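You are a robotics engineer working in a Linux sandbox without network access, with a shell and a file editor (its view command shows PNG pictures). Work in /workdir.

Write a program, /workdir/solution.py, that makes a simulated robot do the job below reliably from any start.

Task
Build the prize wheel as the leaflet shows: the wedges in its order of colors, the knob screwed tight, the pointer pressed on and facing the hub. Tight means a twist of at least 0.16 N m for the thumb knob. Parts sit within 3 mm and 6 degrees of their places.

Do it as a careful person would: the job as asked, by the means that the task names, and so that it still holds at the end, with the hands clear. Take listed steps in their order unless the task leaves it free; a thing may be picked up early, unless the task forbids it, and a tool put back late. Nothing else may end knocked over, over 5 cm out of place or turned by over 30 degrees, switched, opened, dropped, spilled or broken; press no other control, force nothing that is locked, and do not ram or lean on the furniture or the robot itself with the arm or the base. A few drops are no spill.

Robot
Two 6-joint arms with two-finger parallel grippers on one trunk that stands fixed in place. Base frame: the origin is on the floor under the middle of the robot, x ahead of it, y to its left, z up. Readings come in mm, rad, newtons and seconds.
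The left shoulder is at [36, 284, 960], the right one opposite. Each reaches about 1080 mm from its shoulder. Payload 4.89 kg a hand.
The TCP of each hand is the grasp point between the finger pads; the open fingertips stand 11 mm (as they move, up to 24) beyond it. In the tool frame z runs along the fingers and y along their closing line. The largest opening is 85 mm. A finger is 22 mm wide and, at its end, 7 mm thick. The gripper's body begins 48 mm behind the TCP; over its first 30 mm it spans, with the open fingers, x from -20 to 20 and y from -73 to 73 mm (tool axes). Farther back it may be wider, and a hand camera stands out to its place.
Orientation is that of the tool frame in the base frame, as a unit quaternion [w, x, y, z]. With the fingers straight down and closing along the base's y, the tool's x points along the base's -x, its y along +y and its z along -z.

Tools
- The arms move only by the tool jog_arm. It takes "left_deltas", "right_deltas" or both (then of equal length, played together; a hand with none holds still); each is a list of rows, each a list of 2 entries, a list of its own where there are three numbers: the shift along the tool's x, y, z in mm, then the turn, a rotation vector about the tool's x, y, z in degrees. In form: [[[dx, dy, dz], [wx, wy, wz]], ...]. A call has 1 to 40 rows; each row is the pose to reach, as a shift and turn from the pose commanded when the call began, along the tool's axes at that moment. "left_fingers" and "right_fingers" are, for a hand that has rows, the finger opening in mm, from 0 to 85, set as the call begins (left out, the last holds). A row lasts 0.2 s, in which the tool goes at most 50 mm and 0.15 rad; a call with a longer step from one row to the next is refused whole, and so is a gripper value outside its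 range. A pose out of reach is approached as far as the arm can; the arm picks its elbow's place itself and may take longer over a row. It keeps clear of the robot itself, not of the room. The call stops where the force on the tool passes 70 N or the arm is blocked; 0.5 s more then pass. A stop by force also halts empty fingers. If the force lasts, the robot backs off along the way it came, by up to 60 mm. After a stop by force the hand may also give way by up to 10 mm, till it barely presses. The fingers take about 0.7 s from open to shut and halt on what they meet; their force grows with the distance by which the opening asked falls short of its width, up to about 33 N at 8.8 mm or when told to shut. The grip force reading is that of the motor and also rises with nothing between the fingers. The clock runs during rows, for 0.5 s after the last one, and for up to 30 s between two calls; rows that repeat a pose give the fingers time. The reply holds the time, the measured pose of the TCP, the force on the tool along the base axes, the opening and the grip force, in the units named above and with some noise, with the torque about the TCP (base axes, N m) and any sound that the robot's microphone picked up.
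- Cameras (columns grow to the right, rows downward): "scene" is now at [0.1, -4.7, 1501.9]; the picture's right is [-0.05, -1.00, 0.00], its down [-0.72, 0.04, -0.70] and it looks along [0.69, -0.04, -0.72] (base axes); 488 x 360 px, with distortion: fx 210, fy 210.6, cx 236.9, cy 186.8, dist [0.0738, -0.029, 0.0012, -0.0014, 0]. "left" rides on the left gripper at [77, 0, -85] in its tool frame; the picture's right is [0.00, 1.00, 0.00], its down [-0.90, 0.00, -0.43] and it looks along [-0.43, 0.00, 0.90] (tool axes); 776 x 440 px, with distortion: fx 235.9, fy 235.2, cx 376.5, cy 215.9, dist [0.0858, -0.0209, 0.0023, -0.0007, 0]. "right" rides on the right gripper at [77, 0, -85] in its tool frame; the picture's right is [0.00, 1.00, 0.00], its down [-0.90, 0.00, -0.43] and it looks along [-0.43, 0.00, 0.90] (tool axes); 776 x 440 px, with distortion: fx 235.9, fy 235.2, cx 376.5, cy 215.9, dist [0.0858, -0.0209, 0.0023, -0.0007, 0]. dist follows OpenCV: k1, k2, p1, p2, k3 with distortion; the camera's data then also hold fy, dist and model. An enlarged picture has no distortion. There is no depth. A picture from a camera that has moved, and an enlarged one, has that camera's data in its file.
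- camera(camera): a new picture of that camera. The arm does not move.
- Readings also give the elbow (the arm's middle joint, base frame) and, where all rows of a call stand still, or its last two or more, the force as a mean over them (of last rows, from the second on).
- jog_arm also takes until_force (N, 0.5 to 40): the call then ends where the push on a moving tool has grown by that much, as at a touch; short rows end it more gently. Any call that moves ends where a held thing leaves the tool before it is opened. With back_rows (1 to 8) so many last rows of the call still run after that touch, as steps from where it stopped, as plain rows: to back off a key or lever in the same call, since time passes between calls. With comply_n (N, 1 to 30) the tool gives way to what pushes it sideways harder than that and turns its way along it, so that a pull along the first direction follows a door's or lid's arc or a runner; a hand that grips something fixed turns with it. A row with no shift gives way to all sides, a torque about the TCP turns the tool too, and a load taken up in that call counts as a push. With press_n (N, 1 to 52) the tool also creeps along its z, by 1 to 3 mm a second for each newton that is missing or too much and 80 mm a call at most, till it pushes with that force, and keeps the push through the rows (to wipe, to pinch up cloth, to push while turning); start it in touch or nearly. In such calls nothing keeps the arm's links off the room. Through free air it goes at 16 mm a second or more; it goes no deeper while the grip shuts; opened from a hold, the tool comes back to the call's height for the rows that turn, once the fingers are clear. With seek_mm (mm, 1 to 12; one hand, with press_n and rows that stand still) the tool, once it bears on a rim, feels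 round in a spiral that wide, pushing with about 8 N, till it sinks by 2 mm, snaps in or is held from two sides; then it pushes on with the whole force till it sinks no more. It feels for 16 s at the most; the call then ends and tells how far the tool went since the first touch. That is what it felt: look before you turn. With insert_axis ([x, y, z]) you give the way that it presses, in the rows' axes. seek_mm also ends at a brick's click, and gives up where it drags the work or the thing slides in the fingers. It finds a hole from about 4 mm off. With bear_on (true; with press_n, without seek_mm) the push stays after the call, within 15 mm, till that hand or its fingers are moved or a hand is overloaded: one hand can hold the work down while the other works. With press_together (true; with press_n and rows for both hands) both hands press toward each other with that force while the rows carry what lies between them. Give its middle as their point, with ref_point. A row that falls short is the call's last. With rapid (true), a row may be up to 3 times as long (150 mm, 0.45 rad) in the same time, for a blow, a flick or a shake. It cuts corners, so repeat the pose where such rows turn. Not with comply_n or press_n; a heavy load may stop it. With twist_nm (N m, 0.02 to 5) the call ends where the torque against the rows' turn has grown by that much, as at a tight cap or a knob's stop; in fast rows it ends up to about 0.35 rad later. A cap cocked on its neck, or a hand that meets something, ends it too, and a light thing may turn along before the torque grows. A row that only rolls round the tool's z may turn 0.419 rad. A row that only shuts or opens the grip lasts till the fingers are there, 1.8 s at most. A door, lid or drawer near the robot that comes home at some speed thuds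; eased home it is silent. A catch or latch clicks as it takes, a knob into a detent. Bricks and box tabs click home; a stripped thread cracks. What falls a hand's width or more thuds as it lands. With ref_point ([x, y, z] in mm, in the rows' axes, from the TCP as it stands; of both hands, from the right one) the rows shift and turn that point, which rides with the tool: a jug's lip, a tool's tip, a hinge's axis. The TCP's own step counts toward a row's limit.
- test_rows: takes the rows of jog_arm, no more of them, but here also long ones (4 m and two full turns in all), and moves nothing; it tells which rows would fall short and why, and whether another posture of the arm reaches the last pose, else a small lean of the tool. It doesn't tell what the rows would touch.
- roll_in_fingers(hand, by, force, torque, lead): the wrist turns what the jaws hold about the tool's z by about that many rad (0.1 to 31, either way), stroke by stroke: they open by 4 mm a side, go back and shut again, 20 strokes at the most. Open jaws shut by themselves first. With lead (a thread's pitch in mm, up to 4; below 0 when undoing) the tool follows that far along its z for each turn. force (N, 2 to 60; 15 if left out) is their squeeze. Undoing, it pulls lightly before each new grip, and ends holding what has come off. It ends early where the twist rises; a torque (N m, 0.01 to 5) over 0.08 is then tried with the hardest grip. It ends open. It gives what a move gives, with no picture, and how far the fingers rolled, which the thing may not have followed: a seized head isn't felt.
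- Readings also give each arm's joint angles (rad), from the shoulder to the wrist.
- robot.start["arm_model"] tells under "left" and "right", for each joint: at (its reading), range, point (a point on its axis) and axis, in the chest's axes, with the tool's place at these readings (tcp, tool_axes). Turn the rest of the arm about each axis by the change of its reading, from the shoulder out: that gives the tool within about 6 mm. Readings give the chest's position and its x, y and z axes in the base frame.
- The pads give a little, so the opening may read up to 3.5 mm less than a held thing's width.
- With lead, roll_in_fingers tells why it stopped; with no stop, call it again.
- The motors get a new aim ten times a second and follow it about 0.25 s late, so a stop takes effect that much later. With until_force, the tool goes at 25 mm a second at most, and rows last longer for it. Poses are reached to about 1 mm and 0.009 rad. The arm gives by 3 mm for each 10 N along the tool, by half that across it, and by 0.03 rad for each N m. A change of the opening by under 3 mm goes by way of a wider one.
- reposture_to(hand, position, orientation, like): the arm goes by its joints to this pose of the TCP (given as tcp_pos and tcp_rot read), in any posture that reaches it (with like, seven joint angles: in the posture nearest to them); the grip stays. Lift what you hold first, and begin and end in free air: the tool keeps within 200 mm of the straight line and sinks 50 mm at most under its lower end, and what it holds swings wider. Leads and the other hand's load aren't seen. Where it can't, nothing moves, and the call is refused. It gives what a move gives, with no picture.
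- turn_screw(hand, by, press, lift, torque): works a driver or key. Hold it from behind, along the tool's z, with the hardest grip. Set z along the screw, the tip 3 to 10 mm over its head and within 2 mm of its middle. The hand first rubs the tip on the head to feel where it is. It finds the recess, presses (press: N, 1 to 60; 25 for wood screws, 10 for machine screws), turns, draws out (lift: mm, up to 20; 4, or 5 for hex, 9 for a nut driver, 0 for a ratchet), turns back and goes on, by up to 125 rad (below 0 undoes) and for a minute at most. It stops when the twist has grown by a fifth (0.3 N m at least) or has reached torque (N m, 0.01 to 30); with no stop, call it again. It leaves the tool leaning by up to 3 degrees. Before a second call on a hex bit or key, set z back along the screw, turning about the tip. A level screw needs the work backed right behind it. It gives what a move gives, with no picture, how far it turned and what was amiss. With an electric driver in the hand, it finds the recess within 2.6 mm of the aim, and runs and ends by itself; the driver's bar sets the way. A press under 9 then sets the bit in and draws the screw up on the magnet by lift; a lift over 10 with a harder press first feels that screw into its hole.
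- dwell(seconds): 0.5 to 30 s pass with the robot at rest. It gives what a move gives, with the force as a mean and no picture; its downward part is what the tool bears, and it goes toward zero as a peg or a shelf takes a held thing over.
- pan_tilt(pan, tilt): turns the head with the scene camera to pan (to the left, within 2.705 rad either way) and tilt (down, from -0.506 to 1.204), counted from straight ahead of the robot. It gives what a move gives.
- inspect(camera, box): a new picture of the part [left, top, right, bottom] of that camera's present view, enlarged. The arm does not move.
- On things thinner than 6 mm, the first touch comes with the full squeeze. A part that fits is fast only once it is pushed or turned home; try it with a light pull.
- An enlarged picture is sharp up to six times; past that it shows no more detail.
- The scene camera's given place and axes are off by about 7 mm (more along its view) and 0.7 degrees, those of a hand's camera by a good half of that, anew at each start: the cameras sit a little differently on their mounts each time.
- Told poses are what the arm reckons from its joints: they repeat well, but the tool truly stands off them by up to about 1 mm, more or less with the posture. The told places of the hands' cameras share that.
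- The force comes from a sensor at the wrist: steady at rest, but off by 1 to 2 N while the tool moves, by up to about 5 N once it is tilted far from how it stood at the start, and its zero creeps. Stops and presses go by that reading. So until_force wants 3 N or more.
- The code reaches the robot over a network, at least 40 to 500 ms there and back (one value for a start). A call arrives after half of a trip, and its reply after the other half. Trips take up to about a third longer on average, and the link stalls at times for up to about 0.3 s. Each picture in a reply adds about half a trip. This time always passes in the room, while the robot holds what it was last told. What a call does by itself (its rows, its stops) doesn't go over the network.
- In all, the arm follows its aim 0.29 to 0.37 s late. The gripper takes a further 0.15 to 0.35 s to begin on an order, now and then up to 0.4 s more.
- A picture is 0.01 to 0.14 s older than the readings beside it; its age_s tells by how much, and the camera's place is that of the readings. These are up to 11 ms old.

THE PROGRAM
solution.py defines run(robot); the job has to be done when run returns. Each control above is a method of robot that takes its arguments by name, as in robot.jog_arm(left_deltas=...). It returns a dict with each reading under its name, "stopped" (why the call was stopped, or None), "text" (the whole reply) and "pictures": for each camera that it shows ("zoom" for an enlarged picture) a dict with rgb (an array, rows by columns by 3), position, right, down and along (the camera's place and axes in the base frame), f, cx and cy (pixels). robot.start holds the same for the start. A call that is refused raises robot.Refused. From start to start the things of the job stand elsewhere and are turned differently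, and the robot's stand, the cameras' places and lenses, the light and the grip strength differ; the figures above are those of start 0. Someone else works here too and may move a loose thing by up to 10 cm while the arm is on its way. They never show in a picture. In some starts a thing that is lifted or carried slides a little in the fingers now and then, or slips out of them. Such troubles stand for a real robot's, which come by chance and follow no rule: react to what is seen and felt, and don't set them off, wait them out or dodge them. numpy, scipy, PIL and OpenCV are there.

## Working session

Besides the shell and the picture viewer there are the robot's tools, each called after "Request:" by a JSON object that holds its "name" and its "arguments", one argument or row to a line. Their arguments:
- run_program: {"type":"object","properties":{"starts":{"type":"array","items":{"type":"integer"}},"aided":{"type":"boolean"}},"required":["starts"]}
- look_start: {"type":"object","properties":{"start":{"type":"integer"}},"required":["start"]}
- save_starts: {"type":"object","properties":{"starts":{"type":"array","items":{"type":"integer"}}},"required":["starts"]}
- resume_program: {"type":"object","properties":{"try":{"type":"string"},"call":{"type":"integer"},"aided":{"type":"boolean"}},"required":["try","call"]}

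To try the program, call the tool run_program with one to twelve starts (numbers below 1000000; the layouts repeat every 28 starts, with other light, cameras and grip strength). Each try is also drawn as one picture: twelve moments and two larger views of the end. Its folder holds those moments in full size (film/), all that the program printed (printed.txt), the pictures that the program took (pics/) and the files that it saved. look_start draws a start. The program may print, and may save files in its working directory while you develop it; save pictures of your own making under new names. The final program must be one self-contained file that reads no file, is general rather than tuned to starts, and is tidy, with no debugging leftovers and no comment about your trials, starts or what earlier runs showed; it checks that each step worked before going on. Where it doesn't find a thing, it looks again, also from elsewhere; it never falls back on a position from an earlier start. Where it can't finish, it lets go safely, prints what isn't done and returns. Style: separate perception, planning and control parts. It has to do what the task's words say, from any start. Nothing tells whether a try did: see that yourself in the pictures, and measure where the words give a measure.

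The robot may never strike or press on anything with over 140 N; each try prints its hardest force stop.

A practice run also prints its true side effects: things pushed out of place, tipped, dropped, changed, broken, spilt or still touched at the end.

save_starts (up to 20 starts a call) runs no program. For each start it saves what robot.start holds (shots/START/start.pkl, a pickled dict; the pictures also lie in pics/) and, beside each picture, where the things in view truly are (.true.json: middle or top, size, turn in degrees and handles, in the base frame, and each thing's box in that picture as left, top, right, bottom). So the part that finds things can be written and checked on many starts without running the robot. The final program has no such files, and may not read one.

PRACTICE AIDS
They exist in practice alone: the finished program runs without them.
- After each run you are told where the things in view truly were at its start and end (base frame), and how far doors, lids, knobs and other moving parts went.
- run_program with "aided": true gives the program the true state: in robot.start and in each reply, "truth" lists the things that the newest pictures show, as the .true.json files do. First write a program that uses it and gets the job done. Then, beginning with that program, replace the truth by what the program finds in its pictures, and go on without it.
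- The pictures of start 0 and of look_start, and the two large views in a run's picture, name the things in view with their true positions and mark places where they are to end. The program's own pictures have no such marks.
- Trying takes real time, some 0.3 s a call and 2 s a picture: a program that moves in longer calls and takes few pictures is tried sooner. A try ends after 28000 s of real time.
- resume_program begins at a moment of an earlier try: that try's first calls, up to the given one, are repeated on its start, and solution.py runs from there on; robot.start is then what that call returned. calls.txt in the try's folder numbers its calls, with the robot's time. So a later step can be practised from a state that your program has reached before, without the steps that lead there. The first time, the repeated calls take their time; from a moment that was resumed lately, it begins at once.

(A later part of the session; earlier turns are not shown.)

```bash
cd /workdir && wc -l src/*.py && cat src/10_geometry.py src/20_kit.py
```

```text
  185 src/10_geometry.py
  226 src/20_kit.py
  196 src/30_view.py
  248 src/40_find.py
  286 src/60_plan.py
  289 src/70_arm.py
  222 src/80_build.py
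 1652 total
import copy
import functools
import itertools
from dataclasses import dataclass, replace

import cv2
import numpy as np
from numpy.linalg import inv, norm
from scipy.optimize import least_squares, linear_sum_assignment
from scipy.spatial import KDTree
from scipy.spatial.transform import Rotation

# ======================================================================
# Geometry. Poses are 4 x 4 matrices; lengths are in mm, angles in degrees.
# ======================================================================

UP = np.array([0.0, 0.0, 1.0])


def pose(position=(0, 0, 0), rotation=np.eye(3)):
    matrix = np.eye(4)
    matrix[:3, :3], matrix[:3, 3] = rotation, position
    return matrix


def shift(x=0.0, y=0.0, z=0.0):
    return pose((x, y, z))


def turn(x=0.0, y=0.0, z=0.0):
    return pose(rotation=Rotation.from_rotvec([x, y, z], degrees=True).as_matrix())


def motion(step):
    """The pose for six numbers: a shift and a rotation vector."""
    return shift(*step[:3]) @ turn(*step[3:])


def step_of(matrix):
    return np.r_[matrix[:3, 3], Rotation.from_matrix(matrix[:3, :3]).as_rotvec(degrees=True)]


def upright(x, y, z, yaw=0.0):
    return shift(x, y, z) @ turn(z=yaw)


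def apply(matrix, points):
    return np.asarray(points, float) @ matrix[:3, :3].T + matrix[:3, 3]


def bearing(vector):
    return np.degrees(np.arctan2(vector[1], vector[0]))


def direction(angle):
    return np.stack([np.cos(np.radians(angle)), np.sin(np.radians(angle))], axis=-1)


def yaw_of(matrix):
    return bearing(matrix[:2, 0])


def tilt_of(matrix):
    return np.degrees(np.arccos(np.clip(matrix[2, 2], -1, 1)))


def wrap(angle, period=360.0):
    return (angle + period / 2) % period - period / 2


def raised(matrix, height):
    return shift(z=height) @ matrix


def apart(first, second):
    """Level distance between two poses."""
    return norm(first[:2, 3] - second[:2, 3])


def unit(vectors):
    return vectors / np.maximum(norm(vectors, axis=-1, keepdims=True), 1e-9)


def at_height(points, z):
    return np.c_[points, np.full(len(points), float(z))]


def widened(points, margin):
    return (points[:, None] + at_height(circle(margin, 8), 0)).reshape(-1, 3)


def circle(radius, corners=48):
    return radius * direction(np.arange(corners) * 360 / corners)


def rectangle(length, width):
    return np.array([[1, 1], [-1, 1], [-1, -1], [1, -1]]) * [length / 2, width / 2]


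class Shape:
    """Points on the edges of a thing, and convex solids that may hide them.

    An edge row holds a point, the tangent, the normals of the two faces that meet
    there, the radius of the rounding and a weight. A solid is a list of planes.
    """

    def __init__(self, edges=np.zeros((0, 14)), solids=()):
        self.edges, self.solids = edges, list(solids)

    def __add__(self, other):
        return Shape(np.vstack([self.edges, other.edges]), self.solids + other.solids)

    @property
    def points(self):
        return self.edges[:, :3]

    def moved(self, matrix, weight=1.0):
        edges = self.edges.copy()
        edges[:, :12] = (edges[:, :12].reshape(-1, 3) @ matrix[:3, :3].T).reshape(-1, 12)
        edges[:, :3] += matrix[:3, 3]
        edges[:, 13] *= weight
        return Shape(edges, [planes @ inv(matrix) for planes in self.solids])

    def seen_from(self, eye, screens=()):
        """Points, tangents and weights of the edges that show from the eye."""
        point, tangent, face_a, face_b = (self.edges[:, k:k + 3] for k in (0, 3, 6, 9))
        rounding, weight = self.edges[:, 12], self.edges[:, 13]
        ray = eye - point
        front_a, front_b = (face_a * ray).sum(1) > 0, (face_b * ray).sum(1) > 0
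        outline = front_a ^ front_b
        keep = outline | (front_a & front_b & (rounding == 0))
        outward = unit(np.cross(tangent, ray))
        outward *= np.sign((outward * (face_a + face_b)).sum(1))[:, None]
        point = point + rounding[:, None] * (outward - face_a - face_b)
        index = np.flatnonzero(keep)
        for planes in [*self.solids, *screens]:
            index = index[~crosses(self.points[index], eye, planes)]
        return point[index], tangent[index], (weight * np.where(outline, 1.0, 0.6))[index]


def crosses(points, eye, planes):
    """Which of the sight lines from the points to the eye pass through a convex solid."""
    outside = points @ planes[:, :3].T + planes[:, 3] + 0.05
    rate = (eye - points) @ planes[:, :3].T
    rate[np.abs(rate) < 1e-9] = 1e-9
    at = -outside / rate
    enter = np.where(rate < 0, at, 0.0).max(1, initial=0.0)
    leave = np.where(rate > 0, at, 1.0).min(1, initial=1.0)
    return enter < leave


def sides(polygon):
    """Starts, spans and outward normals of the sides of an anticlockwise polygon."""
    span = np.roll(polygon, -1, axis=0) - polygon
    return polygon, span, unit(span[:, ::-1] * [1, -1])


def loop(polygon, z, facing=1, rounding=0.0, weight=1.0, spacing=2.5):
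    """The level edge between a polygon's walls and its top (facing 1) or its foot (-1)."""
    rows = []
    for start, span, normal in zip(*sides(polygon)):
        count = max(1, round(norm(span) / spacing))
        for share in (np.arange(count) + 0.5) / count:
            rows.append([*(start + share * span), z, *unit(span), 0, *normal, 0,
                         0, 0, facing, rounding, weight])
    return Shape(np.array(rows))


def solid(polygon, low, high):
    start, _, normal = sides(polygon)
    walls = np.c_[at_height(normal, 0), -(normal * start).sum(1)]
    return Shape(solids=[np.vstack([walls, [0, 0, 1, -high], [0, 0, -1, low]])])


def prism(polygon, low, high, rounding=0.0, foot=0.4, spacing=2.5):
    """An upright prism; foot weighs its lower edges, which shadows blur."""
    _, _, normals = sides(polygon)
    corners = [[*corner, z, *UP, *before, 0, *after, 0, max(rounding, 1e-3), foot]
               for corner, before, after in zip(polygon, np.roll(normals, 1, axis=0), normals)
               for z in np.arange(low + 2, high - 1, spacing)]
    return (loop(polygon, high, 1, rounding, 1.0, spacing)
            + loop(polygon, low, -1, rounding, foot, spacing)
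            + Shape(np.array(corners).reshape(-1, 14)) + solid(polygon, low, high))


# ======================================================================
# The kit. A part's origin lies on its underside, below the place where it is gripped.
# ======================================================================

TABLE_Z = 740.0
BOARD_TOP, AXLE_SHOULDER, AXLE_TOP = 20.0, 64.5, 75.7
POST_X, POST_TOP = 124.0, 40.0
POCKET_FLOOR, RIB_TOP, PEG_CIRCLE = 6.0, 10.0, 83.0
SECTOR = 45.0
THREAD_PITCH = 1.25

# The middle of the leaflet's face, from the middle of its foot: x to the right, y up the page.
SHEET_SIZE = (420, 298)
SHEET = turn(z=-90) @ turn(x=60) @ shift(y=SHEET_SIZE[1] / 2)

TABLE_COLOUR = (170, 195, 175)
WEDGE_COLOURS = {
    "red": (205, 55, 50), "orange": (235, 125, 40), "yellow": (240, 205, 50),
    "green": (45, 150, 70), "blue": (40, 90, 190), "purple": (125, 60, 175),
    "white": (235, 235, 230), "black": (45, 45, 48),
}


@dataclass(eq=False)
class Kind:
    """What is known of one sort of part."""
    shape: Shape
    plan: Shape             # level edges by which it is searched for
    footprint: np.ndarray
    period: float           # the turn after which it looks the same; 0 if round
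    faces: tuple = ()       # patches of points that show its colour
    width: float = 0.0      # between the fingers
    tip_height: float = 0.0  # of the fingertips when it is gripped
    entry: float = 0.0      # how far it slides from first touch to its seat
    grips: tuple = tuple(range(-180, 180, 15))  # headings at which it can be gripped

    @property
    def height(self):
        return self.shape.points[:, 2].max()

    @property
    def radius(self):
        return norm(self.footprint, axis=1).max()

    @property
    def corners(self):
        return np.vstack([at_height(self.footprint, z) for z in (0, self.height)])

    def spread(self, *amounts):
        """How far a pose may be off along and about its axes; a round part's turn doesn't show."""
        return np.multiply(amounts, [1, 1, 1, 1, 1, self.period > 0])

    def twin(self, place, like):
        """Of the poses that look the same as the place, the one turned most like the other."""
        angle = yaw_of(inv(place) @ like)
        return place @ turn(z=angle - wrap(angle, self.period or 1e-6))


def hole(radius, z, weight=1.0):
    return loop(circle(radius, 24)[::-1], z, weight=weight)


def make_stand():
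    board = rectangle(250, 210) + [20, 0]
    axle = (loop(circle(3, 24), AXLE_TOP) + loop(circle(6, 24), AXLE_SHOULDER - 0.9)
            + solid(circle(4, 12), AXLE_SHOULDER, AXLE_TOP - 1)
            + solid(circle(6, 12), BOARD_TOP, AXLE_SHOULDER - 1))
    post = rectangle(11.3, 11.3) + [POST_X, 0]
    shape = (prism(board, 0, BOARD_TOP, rounding=2.5, spacing=6) + axle
             + loop(post, POST_TOP, spacing=1.5) + solid(post, BOARD_TOP, POST_TOP))
    return Kind(shape, loop(board, BOARD_TOP - 1), board, 360)


def make_collar():
    rim = circle(25)
    shape = prism(rim, 0.8, 9.2) + hole(6.35, 9.2)
    return Kind(shape, loop(rim, 9.2) + hole(6.5, 9.2), circle(25, 16), 0,
                (at_height(circle(16), 10),), width=50, tip_height=1.5, entry=AXLE_TOP - BOARD_TOP)


def make_disc():
    rib = loop(rectangle(66, 2.9) + [58, 0], RIB_TOP, spacing=4)
    rib.edges = rib.edges[np.abs(rib.edges[:, 3]) > 0.5]
    plan = loop(circle(100, 96), RIB_TOP, spacing=9) + loop(circle(95, 96)[::-1], RIB_TOP, spacing=9)
    for k in range(8):
        plan += rib.moved(turn(z=SECTOR * (k + 0.5)))
    hub = (loop(circle(20, 32), 27, rounding=0.01, spacing=4) + loop(circle(19, 32), 28, spacing=4)
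           + hole(6.2, 28, 0.5) + solid(circle(20, 24), POCKET_FLOOR, 27))
    return Kind(plan + hub + solid(circle(100, 32), 0, RIB_TOP), plan, circle(100, 24), SECTOR,
                width=40, tip_height=13, entry=AXLE_TOP - BOARD_TOP - 10)


def make_wedge():
    arc = 94.4 * direction(np.linspace(-21.2, 21.2, 9))
    plate = np.vstack([[[22.7, 7.1], [22.7, -7.1]], arc]) - [PEG_CIRCLE, 0]
    shape = prism(plate, 0, 8, spacing=2) + prism(circle(6, 16), 8, 26, rounding=1, foot=0.1)
    blank = np.vstack([r * direction(np.array([-17, -13, 13, 17])) for r in range(56, 91, 5)])
    peg = np.vstack([at_height(circle(1.5, 6), z) for z in (12, 14, 16)])
    return Kind(shape, loop(plate, 8), plate, 360, (at_height(blank - [PEG_CIRCLE, 0], 8), peg),
                width=12, tip_height=10, entry=RIB_TOP - POCKET_FLOOR)


def make_cover():
    shape = prism(circle(29), 0, 16.3) + loop(circle(27.3), 18, weight=0.5) + hole(6.33, 18)
    return Kind(shape, loop(circle(28.5), 17.5) + hole(6.33, 17.5), circle(29, 16), 0,
                (at_height(circle(18), 18),), width=58, tip_height=4, entry=AXLE_TOP - 45)


def make_knob():
    angles = np.arange(64) * 360 / 64
    lobes = direction(angles) * (15.9 + 0.8 * np.cos(np.radians(8 * angles)))[:, None]
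    shape = (loop(lobes, 25.6, 1, 1.0) + loop(lobes, 12, -1, 1.0, 0.6)
             + solid(circle(15, 16), 12, 25))
    return Kind(shape, loop(lobes, 22), circle(17, 16), SECTOR, (at_height(circle(8), 26),),
                width=32, tip_height=11, entry=AXLE_TOP - AXLE_SHOULDER,
                grips=tuple(SECTOR * np.arange(-3.5, 4)))


def make_pointer():
    nose = np.array([[-12, 10.7], [-45.7, 0], [-12, -10.7]])
    outline = np.vstack([nose, [[12, -12], [12, 12]]])
    beak = prism(nose, 46.7, 51.7, foot=1.0)
    beak.edges = beak.edges[beak.edges[:, 0] < -12.5]
    shape = prism(rectangle(24, 24), 0, 52, rounding=1.5, foot=0.8) + beak
    return Kind(shape, loop(outline, 51.5), outline, 360, (at_height(circle(7), 52),),
                width=24, tip_height=30, entry=POST_TOP - BOARD_TOP, grips=(0, 180))


def make_leaflet():
    sheet = rectangle(*SHEET_SIZE)
    shape = (loop(sheet, 0, spacing=10) + solid(sheet, -60, 0)).moved(SHEET)
    return Kind(shape, shape, rectangle(170, SHEET_SIZE[0]) + [85, 0], 360)


LEAFLET = make_leaflet()
STAND, COLLAR, DISC, WEDGE = make_stand(), make_collar(), make_disc(), make_wedge()
COVER, KNOB, POINTER = make_cover(), make_knob(), make_pointer()

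# Where the parts belong, in the stand's frame.
SEATS = {COLLAR: shift(z=BOARD_TOP), DISC: shift(z=BOARD_TOP + 10), COVER: shift(z=45),
         KNOB: shift(z=AXLE_SHOULDER), POINTER: shift(POST_X, 0, BOARD_TOP)}


@dataclass(eq=False)
class Part:
    name: str
    kind: Kind
    colour: tuple = None
    place: np.ndarray = None
    fitted: bool = False

    @property
    def corners(self):
        return apply(self.place, self.kind.corners)

    @property
    def solids(self):
        into_part = inv(self.place)
        return [planes @ into_part for planes in self.kind.shape.solids]


def solids_of(things):
    return [planes for thing in things for planes in thing.solids]


def shape_of(things, frame):
    return sum((thing.kind.shape.moved(inv(frame) @ thing.place) for thing in things), Shape())


class Bench:
    """What is known of the things on the table. A place of None is an unknown place."""

    def __init__(self):
        self.leaflet, self.stand = Part("leaflet", LEAFLET), Part("stand", STAND)
        self.collar, self.disc = Part("collar", COLLAR, (240, 238, 222)), Part("disc", DISC)
        self.wedges = [Part(f"{name} wedge", WEDGE, paint) for name, paint in WEDGE_COLOURS.items()]
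        self.cover = Part("hub cover", COVER, (185, 130, 20))
        self.knob = Part("knob", KNOB, (40, 40, 40))
        self.pointer = Part("pointer", POINTER, (225, 50, 40))
        self.pockets = {}   # the bearing of each wedge's pocket on the disc
        self.area = None    # the polygon of table on which the kit was laid out

    @property
    def parts(self):
        """The parts in the order of the leaflet's steps."""
        return [self.collar, self.disc, *self.wedges, self.cover, self.knob, self.pointer]

    @property
    def loose(self):
        return [part for part in self.parts if not part.fitted]

    @property
    def assembly(self):
        return [self.stand] + [part for part in self.parts if part.fitted]

    @property
    def wheel(self):
        return [part for part in (self.disc, *self.wedges, self.cover) if part.fitted]

    def all_but(self, *others):
        return [thing for thing in (self.leaflet, self.stand, *self.parts)
                if thing.place is not None and thing not in others]

    def seat(self, part):
        if part.kind is WEDGE:
            return self.disc.place @ turn(z=self.pockets[part]) @ shift(PEG_CIRCLE, 0, POCKET_FLOOR)
        return self.stand.place @ SEATS[part.kind]

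    def levels(self, part):
        """The heights on which the part is likely to rest."""
        seat = SEATS[DISC][2, 3] + POCKET_FLOOR if part.kind is WEDGE else SEATS[part.kind][2, 3]
        return [TABLE_Z] if part.kind is KNOB else [TABLE_Z, TABLE_Z + seat]

    def move_stand(self, place):
        change = place @ inv(self.stand.place)
        for thing in self.assembly:
            thing.place = change @ thing.place

    def move_wheel(self, place):
        self.move_stand(place @ turn(z=yaw_of(inv(place) @ self.stand.place)) @ inv(SEATS[DISC]))
        self.disc.place = place
        for wedge in self.wedges:
            if wedge.fitted:
                wedge.place = self.seat(wedge)
```

```bash
cd /workdir && cat src/30_view.py
```

```text
# ======================================================================
# Perception
# ======================================================================

PIXEL_CENTRE = 0.5


def sample(image, pixels):
    """Bilinear samples of an image at a two-dimensional array of pixels."""
    if pixels.size == 0:
        return np.zeros(pixels.shape[:2] + image.shape[2:], np.float32)
    return cv2.remap(image, pixels.astype(np.float32), None, cv2.INTER_LINEAR,
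                     borderMode=cv2.BORDER_REPLICATE)


def gradients(image, blur):
    smooth = cv2.GaussianBlur(image, (0, 0), blur)
    return (cv2.Sobel(smooth, cv2.CV_32F, 1, 0, scale=1 / 8),
            cv2.Sobel(smooth, cv2.CV_32F, 0, 1, scale=1 / 8))


def told_pose(picture):
    axes = np.column_stack([picture[key] for key in ("right", "down", "along")])
    return pose(picture["position"], Rotation.from_matrix(axes).as_matrix())


class Lens:
    """Maps points in a camera's own frame to pixels."""

    def __init__(self, picture):
        self.focal = np.array([picture["f"], picture.get("fy", picture["f"])])
        self.centre = np.array([picture["cx"], picture["cy"]]) - PIXEL_CENTRE
        self.dist = picture.get("dist", np.zeros(5))
        self.size = np.array(picture["rgb"].shape[1::-1])

    def project(self, points):
        flat = points[..., :2] / np.maximum(points[..., 2:], 1e-3)
        x, y = np.moveaxis(flat, -1, 0)
        k1, k2, p1, p2, k3 = self.dist
        r2 = np.minimum(x * x + y * y, 1.1 * norm(self.size / 2 / self.focal) ** 2)
        radial = 1 + r2 * (k1 + r2 * (k2 + r2 * k3))
        u, v = np.clip(x, -3, 3), np.clip(y, -3, 3)
        bent = np.stack([x * radial + 2 * p1 * u * v + p2 * (r2 + 2 * u * u),
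                         y * radial + 2 * p2 * u * v + p1 * (r2 + 2 * v * v)], axis=-1)
        return bent * self.focal + self.centre

    def covers(self, pixels, margin=2):
        return ((pixels > margin) & (pixels < self.size - 1 - margin)).all(axis=-1)


class View:
    """A picture with its camera.

    mount corrects the told pose and balance the colours; screens are solids in the way.
    """

    def __init__(self, picture, mount=np.eye(4), balance=np.ones(3)):
        self.lens, self.told = Lens(picture), told_pose(picture)
        self.mount, self.balance, self.screens = mount, balance, []
        self.image = np.asarray(picture["rgb"], np.float32)
        self.slopes = gradients(self.image, 0.8)
        self.grain = max(float(np.median(norm(self.slopes[0], axis=2))), 0.3)

    @property
    def pose(self):
        return self.told @ self.mount

    def behind(self, solids):
        view = copy.copy(self)
        view.screens = self.screens + solids
        return view

    def project(self, points, mount=None):
        camera = self.pose if mount is None else self.told @ mount
        return self.lens.project(apply(inv(camera), points))

    def shows(self, points):
        shown = self.lens.covers(self.project(points))
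        for planes in self.screens:
            shown &= ~crosses(points, self.pose[:3, 3], planes)
        return shown

    def colours(self, points):
        """The colours at those of the points that show."""
        return sample(self.image, self.project(points)[None])[0][self.shows(points)] * self.balance

    def edges_across(self, pixels, along, span, count):
        """The offsets and strengths (0 to 1) of the best edges that run beside each of the pixels."""
        normals = along[:, ::-1] * [1, -1]
        offsets = np.arange(-np.ceil(span) - 1, np.ceil(span) + 2)
        line = pixels[:, None] + offsets[:, None] * normals[:, None]
        slope_x, slope_y = (sum(sample(slope, line + k * along[:, None]) for k in (-2, 0, 2)) / 3
                            for slope in self.slopes)
        across, lengthwise = (norm(slope_x * way[:, None, :1] + slope_y * way[:, None, 1:], axis=2)
                              for way in (normals, along))
        before, middle, after = across[:, :-2], across[:, 1:-1], across[:, 2:]
        peaks = middle * ((middle >= before) & (middle > after) & (middle > 2 * lengthwise[:, 1:-1]))
        offsets = offsets[1:-1] + (after - before) / np.maximum(4 * middle - 2 * (before + after), 1e-6)
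        best = np.argsort(-peaks, axis=1)[:, :count]
        offsets, peaks = (np.take_along_axis(array, best, 1) for array in (offsets, peaks))
        return np.float32(offsets), np.float32(peaks ** 1.5 / (peaks ** 1.5 + (2 * self.grain) ** 1.5))


class Matches:
    """The edge points of a shape that show at a pose, with the picture's edges within reach mm."""

    def __init__(self, view, shape, place, reach):
        eye = apply(inv(place), view.pose[:3, 3])
        points, tangents, weights = shape.seen_from(eye, [planes @ place for planes in view.screens])
        inside = view.lens.covers(view.project(apply(place, points)), 4)
        self.view, self.points = view, points[inside]
        self.weights = weights[inside] / max(weights[inside].sum(), len(shape.points) / 8)
        self.pixels = view.project(apply(place, self.points))
        along = unit(view.project(apply(place, self.points + 0.1 * tangents[inside])) - self.pixels)
        self.normals = along[:, ::-1] * [1, -1]
        px_per_mm = view.lens.focal[0] / norm(eye)
        self.tolerance = np.hypot(0.7, 0.3 * px_per_mm)
        self.span = max(reach * px_per_mm, 3 * self.tolerance)
        self.offsets, self.strengths = view.edges_across(self.pixels, along, self.span, 3 + int(reach / 2))

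    def shifts(self, place, mount=None):
        """How far the points move across their edges, in pixels, for another pose or mount."""
        pixels = self.view.project(apply(place, self.points), mount)
        return ((pixels - self.pixels) * self.normals).sum(1)

    def pair(self, shifts, tolerance):
        """For shifted points: the way to the edge that suits each best, and its share of support."""
        misses = self.offsets - np.float32(shifts)[..., None]
        agreement = self.strengths * np.exp(-0.5 * (misses / np.float32(tolerance)) ** 2)
        best = agreement.argmax(-1)[..., None]
        misses, agreement = (np.take_along_axis(array, best, -1)[..., 0] for array in (misses, agreement))
        return misses, agreement * self.weights

    def support(self, shifts):
        """The share of the shape's edges that the picture confirms."""
        return self.pair(shifts, self.tolerance)[1].sum(-1)


EVIDENCE = 60       # what full support weighs against a pose's distance from the guess
SCATTER = np.vstack([np.zeros(6), np.random.default_rng(0).normal(size=(149, 6))])


@dataclass(eq=False)
class Sighting:
    view: View
    place: np.ndarray
    support: float
    clarity: float = 1.0

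    @property
    def merit(self):
        return self.support * self.clarity

    def standing_at(self, z, kind):
        """The place, slid along the line of sight till it stands upright at that height."""
        middle = kind.plan.points.mean(0)
        eye, seen = self.view.pose[:3, 3], apply(self.place, middle)
        point = eye + (seen - eye) * (z + middle[2] - eye[2]) / (seen[2] - eye[2])
        return upright(*point, yaw_of(self.place)) @ shift(*-middle)


def fit(view, shape, guess, spread, tries=len(SCATTER)):
    """The pose near the guess at which the shape's edges meet those in the view best.

    spread tells how far the guess may be off, along and about the shape's own axes.
    """
    def place_for(values):
        return guess @ motion(values * spread)

    def climb(starts, reach):
        """From each start up to the nearest peak; gives the distinct peaks, the best first."""
        matches, values = Matches(view, shape, place_for(starts[0]), reach), starts
        slope = 100 * np.array([matches.shifts(place_for(starts[0] + step)) for step in np.eye(6) / 100])
        for tolerance in np.geomspace(matches.span / 5, matches.tolerance / 2, 7).clip(matches.tolerance):
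            misses, shares = matches.pair((values - starts[0]) @ slope, tolerance)
            pull = shares * EVIDENCE / tolerance ** 2
            stiffness = (pull[:, None] * slope) @ slope.T + np.eye(6)
            values = values + np.linalg.solve(stiffness, ((pull * misses) @ slope.T - values)[..., None])[..., 0]
        shifts = (values - starts[0]) @ slope
        supports, peaks = matches.support(shifts), []
        scores = supports - (values ** 2).sum(1) / (2 * EVIDENCE)
        for k in np.argsort(-scores):
            if all(np.abs(shifts[k] - shifts[other]) @ matches.weights > tolerance for other in peaks[:4]):
                peaks.append(k)
        return [(scores[k], supports[k], values[k]) for k in peaks[:4]]

    def polish(peak):
        return climb(peak[2][None], 1.5)[0]

    reach = 2 + 2 * max(spread[:2])
    rough = climb(SCATTER[:tries], reach)[0][2]
    peaks = climb(rough + SCATTER[:tries] / 2, 0.7 * reach)
    _, support, values = max(map(polish, peaks[:1 + tries // 40]), key=lambda peak: peak[0])
    return Sighting(view, place_for(values), support)
```

```bash
cd /workdir && cat src/40_find.py
```

```text
def edge_field(view, centre, half, z, cell):
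    """The view laid onto a level plane, as edge directions of about unit strength.

    The angles are doubled, so that it doesn't matter which side of an edge is brighter.
    """
    steps = np.arange(-half, half + cell, cell)
    grid = np.stack(np.meshgrid(centre[0] + steps, centre[1] + steps, [z]), axis=-1)[:, :, 0]
    pixels = view.project(grid)
    px_per_cell = cell * view.lens.focal[0] / norm([*centre, z] - view.pose[:3, 3])
    flat = sample(cv2.GaussianBlur(view.image, (0, 0), max(0.3, 0.4 * px_per_cell)), pixels)
    dx, dy = gradients(flat, 0.8)
    xx, yy, xy = (dx * dx).sum(2), (dy * dy).sum(2), (dx * dy).sum(2)
    floor = (1.5 + 0.02 * cv2.blur(flat.mean(2), (15, 15))) ** 2
    field = np.dstack([xx - yy, 2 * xy]) * (view.lens.covers(pixels) / (xx + yy + floor))[..., None]
    return grid, cv2.GaussianBlur(field.astype(np.float32), (0, 0), 0.6)


def outline_hits(view, kind, centre, reach, count, z=TABLE_Z):
    """The poses within reach of the centre where a kind's plan shows best, each with its clarity."""
    cell = float(np.clip(kind.radius / 40, 1.0, 1.6 if kind is DISC else 3.0))
    size = int(kind.radius / cell) + 2
    grid, field = edge_field(view, centre, reach + size * cell, z + kind.plan.points[0, 2], cell)
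    best = best_yaw = -1.0
    for yaw in np.arange(0, kind.period or 1, np.clip(240 / kind.radius, 2, 9)):
        edges = kind.plan.moved(turn(z=yaw)).edges
        column, row = np.round(edges[:, :2].T / cell).astype(int) + size
        pattern = np.zeros((2 * size + 1, 2 * size + 1, 2), np.float32)
        np.add.at(pattern, (row, column), direction(2 * bearing(edges[:, 6:8].T)) / len(edges))
        score = cv2.matchTemplate(field, pattern, cv2.TM_CCORR)
        best_yaw, best = np.where(score > best, yaw, best_yaw), np.maximum(score, best)
    hits = []
    while len(hits) < count and best.max() > 0.2:
        row, column = np.unravel_index(best.argmax(), best.shape)
        place = upright(*grid[row + size, column + size, :2], z, best_yaw[row, column])
        if view.shows(apply(place, kind.plan.points)).mean() > 0.5:
            hits.append((place, float(best[row, column])))
        cv2.circle(best, (int(column), int(row)), max(size // 2, 8), -1.0, -1)
    return [(right_way_round(view, place) if kind is STAND else place, clarity)
            for place, clarity in hits]


def both_ways(stand):
    return stand, stand @ upright(2 * STAND.footprint[:, 0].mean(), 0, 0, 180)


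def right_way_round(view, place):
    """The stand's board looks the same both ways; its axle and post do not."""
    contrast = cv2.dilate(norm(np.dstack(view.slopes), axis=2), np.ones((5, 5)))
    fittings = STAND.shape.points[STAND.shape.points[:, 2] > BOARD_TOP + 1]
    return max(both_ways(place),
               key=lambda way: sample(contrast, view.project(apply(way, fittings))[None]).mean())


# How a paint may look on a top face and on a side: its range of brightness, and the most glare.
LIGHTINGS = (((0.45, 1.7), 250), ((0.3, 1.3), 50))


def dimmed(colours):
    """Over-bright colours brought down to 255, with their hue kept."""
    return colours * 255 / np.maximum(colours.max(-1, keepdims=True), 255)


@functools.cache
def looks_of(paint, gains, glare):
    gain, haze = np.meshgrid(np.linspace(*gains, 20), np.arange(0, glare + 1, 12))
    looks = ((gain.reshape(-1, 1) * paint) ** 1.5 + haze.reshape(-1, 1) ** 1.5) ** (1 / 1.5)
    return KDTree(dimmed(looks))


def paint_miss(colours, paint, gains, glare):
    """How far colours lie from the nearest look of a paint."""
    return looks_of(paint, gains, glare).query(dimmed(colours))[0]


def colour_doubt(view, part, place):
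    """How unlike the part's paint the view is at that place, and how much more like a rival's."""
    faces = [view.colours(apply(place, points)) for points in part.kind.faces]
    paints = [part.colour, *(WEDGE_COLOURS.values() if part.kind is WEDGE else ())]
    misses = [[paint_miss(np.median(colours, axis=0), paint, *lighting) for paint in paints]
              for colours, lighting in zip(faces, LIGHTINGS) if len(colours)]
    if not misses:
        return 0.1
    misses = np.mean(misses, axis=0)
    return misses[0] / 150 + (misses[0] - misses.min()) / 30


def colour_balance(view, centre, radius):
    """The gains that give the table on a ring around a point its known colour."""
    ring = np.vstack([circle(radius + extra) + centre for extra in (0, 10, 20)])
    return TABLE_COLOUR / np.median(view.colours(at_height(ring, TABLE_Z)), axis=0)


def search(view, kind, centre, reach, count):
    """Sightings of things of one kind that stand on the table near a point."""
    return [replace(fit(view, kind.shape, place, kind.spread(3, 3, 8, 1, 1, 3), 1 + int(kind.radius // 2)),
                    clarity=clarity)
            for place, clarity in outline_hits(view, kind, centre, reach, count)]


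def doubt(sighting, part):
    """Below zero where the sighting may well be of the part."""
    return colour_doubt(sighting.view, part, sighting.place) + 0.1 - sighting.merit


def assign(parts, sightings):
    """Pairs parts of one kind with their sightings; parts without one are left out."""
    def middle(sighting):
        return apply(sighting.standing_at(TABLE_Z, kind), kind.plan.points.mean(0))

    kind, distinct = parts[0].kind, []
    for sighting in sorted(sightings, key=lambda sighting: -sighting.merit):
        if all(norm(middle(sighting) - middle(other)) > 35 for other in distinct):
            distinct.append(sighting)
    doubts = np.array([[min(doubt(sighting, part), 0) for sighting in distinct] for part in parts])
    return {parts[row]: distinct[column] for row, column in zip(*linear_sum_assignment(doubts))
            if doubts[row, column] < 0}


def find_parts(patches, parts):
    """Sightings of the parts that lie on the table, in views that come with their middles."""
    found = {}
    for kind in dict.fromkeys(part.kind for part in parts):
        alike = [part for part in parts if part.kind is kind]
        count = {STAND: 1, DISC: 1, WEDGE: 10}.get(kind, 4)
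        found |= assign(alike, [sighting for view, centre in patches
                                for sighting in search(view, kind, centre, 330, count)])
    return found


def measure(view, kind, guess, levels):
    """A sighting near the guess: upright on one of the levels, unless the view speaks against it."""
    free = fit(view, kind.shape, guess, kind.spread(3, 3, 5, 2.5, 2.5, 3))
    resting = [fit(view, kind.shape, free.standing_at(z, kind), kind.spread(1.5, 1.5, 0.4, 0.2, 0.2, 2))
               for z in levels if abs(z - free.place[2, 3]) < 8]
    return max(resting + [free], key=lambda sighting: sighting.support - 0.08 * (sighting is free))


def measure_held(view, kind, tool, hold):
    """A sighting of a held part. It can slide along the pads and turn between them, but not tip them."""
    grasp = inv(hold)
    pads = upright(*grasp[:3, 3], bearing(grasp[:2, 1]) - 90)
    seen = fit(view, kind.shape.moved(inv(pads)), tool @ hold @ pads, kind.spread(2.5, 0.7, 3, 0.6, 4, 3))
    return replace(seen, place=seen.place @ inv(pads))


def recognise(view, part, reach, heights, levels):
    """The best sighting of the part at its last place or, on those heights, near it; or None."""
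    best = measure(view, part.kind, part.place, levels)
    if doubt(best, part) > -0.55:
        hits = [hit for z in heights
                for hit in outline_hits(view, part.kind, part.place[:2, 3], reach, 6, z)]
        hits.sort(key=lambda hit: colour_doubt(view, part, hit[0]) - hit[1])
        others = [measure(view, part.kind, place, levels) for place, _ in hits[:2 + len(heights)]]
        best = min([best] + others, key=lambda sighting: doubt(sighting, part))
    best.place = part.kind.twin(best.place, part.place)
    return best if best.support > 0.55 and doubt(best, part) < -0.3 else None


def recognise_group(view, group, z):
    """A sighting of the first of several things that move as one. It stands at that height."""
    base, shape = group[0], shape_of(group, group[0].place)

    def surprise(place):
        change = place @ inv(base.place)
        return (sum(colour_doubt(view, thing, change @ thing.place) for thing in group[1:])
                + abs(yaw_of(change)) / 100)

    def fit_near(place):
        guess = min((place @ turn(z=angle) for angle in np.arange(0, 360, base.kind.period)), key=surprise)
        return fit(view, shape, guess, base.kind.spread(3, 3, 0.5, 0.2, 0.2, 2.5))

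    best = fit_near(upright(*base.place[:2, 3], z, yaw_of(base.place)))
    if best.support < 0.75:
        for place, _ in outline_hits(view, base.kind, base.place[:2, 3], 110, 1, z):
            other = fit_near(place)
            best = other if other.support > best.support + 0.15 else best
    return best


def calibrate(sightings, known=()):
    """A camera's mount from (part, sighting) pairs, given that the parts lie on the table.

    Gives the mount, the parts' places and how far the worst sighting is at odds with them,
    in multiples of an edge's tolerance. Known parts stay put.
    """
    parts = list(dict.fromkeys(part for part, _ in sightings))
    spread = np.r_[4, 4, 8, 0.5, 0.5, 0.5, np.repeat([0.1 if p in known else 100 for p in parts], 3)]
    pairings = []
    for part, seen in sightings:
        matches = Matches(seen.view, part.kind.shape, part.kind.twin(seen.place, part.place), 1)
        pairings.append((part, matches, *matches.pair(0, matches.tolerance)))

    def unpack(values):
        return motion(values[:6]), {
            part: upright(*part.place[:2, 3] + step[:2], TABLE_Z, yaw_of(part.place) + step[2])
            for part, step in zip(parts, values[6:].reshape(-1, 3))}

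    def misfits(values):
        mount, places = unpack(values)
        return [(matches.shifts(places[part], mount) - misses) * np.sqrt(shares) / matches.tolerance
                for part, matches, misses, shares in pairings]

    values = least_squares(lambda values: np.concatenate([*misfits(values), values / spread / 5]),
                           np.zeros(len(spread)), max_nfev=20).x
    return *unpack(values), max(norm(misfit) for misfit, (part, _) in zip(misfits(values), sightings)
                                if part in (known or parts))


def find_leaflet(view, stand):
    """The pose of the white sheet behind the stand, or None."""
    pale = cv2.GaussianBlur((view.image * view.balance).min(2).astype(np.float32), (0, 0), 1.5)
    border = loop(rectangle(*SHEET_SIZE), 0, spacing=50).moved(SHEET).edges
    feet = np.array(list(itertools.product(range(80, 400, 7), range(-220, 221, 7)))) + stand[:2, 3]
    options = []
    for yaw in range(-30, 31, 3):
        inside, outside = (
            sample(pale, view.project(at_height(feet, TABLE_Z)[:, None]
                                      + apply(turn(z=yaw), border[:, :3] + out * border[:, 6:9])))
            for out in (-4, 5))
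        contrast = np.tanh((inside - outside) / 60).mean(1)
        options.append((contrast.max(), *feet[contrast.argmax()], TABLE_Z, yaw))
    contrast, *best = max(options)
    return upright(*best) if contrast > 0.3 else None


def read_leaflet(view, place, wedges):
    """The bearing of each wedge in the leaflet's view from above, with the pointer at 0; or None."""
    across, up = (np.arange(-size / 2, size / 2, 1.5) for size in SHEET_SIZE)
    grid = np.stack(np.meshgrid(across, up, [0.0]), axis=-1)[:, :, 0]
    page = sample(view.image, view.project(apply(place @ SHEET, grid)))
    page *= 245 / np.percentile(page, 75, axis=(0, 1))
    misses = np.minimum([paint_miss(page, wedge.colour, (0.65, 1.15), 40) for wedge in wedges], 100)
    options = []
    for radius in (11, 14, 18):     # of the ring of samples, in the page's cells
        by_sector = np.zeros((8, *misses.shape), np.float32)
        for k, side, scale in itertools.product(range(8), (-10, 0, 10), (0.85, 1.15)):
            right, above = np.round(radius * scale * direction(SECTOR * k + side)).astype(int)
            by_sector[k] += np.roll(misses, (-above, -right), axis=(1, 2)) / 6
        total = by_sector.min(0).sum(0)
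        row, column = np.unravel_index(total.argmin(), total.shape)
        options.append((total.min(), by_sector[:, :, row, column].copy()))
    table = min(options, key=lambda option: option[0])[1]
    sectors, colours = linear_sum_assignment(table)
    if table[sectors, colours].max() > 45 or (table.argmin(1) != colours).sum() > 1:
        return None
    return {wedges[colour]: SECTOR * sector for sector, colour in zip(sectors, colours)}
```

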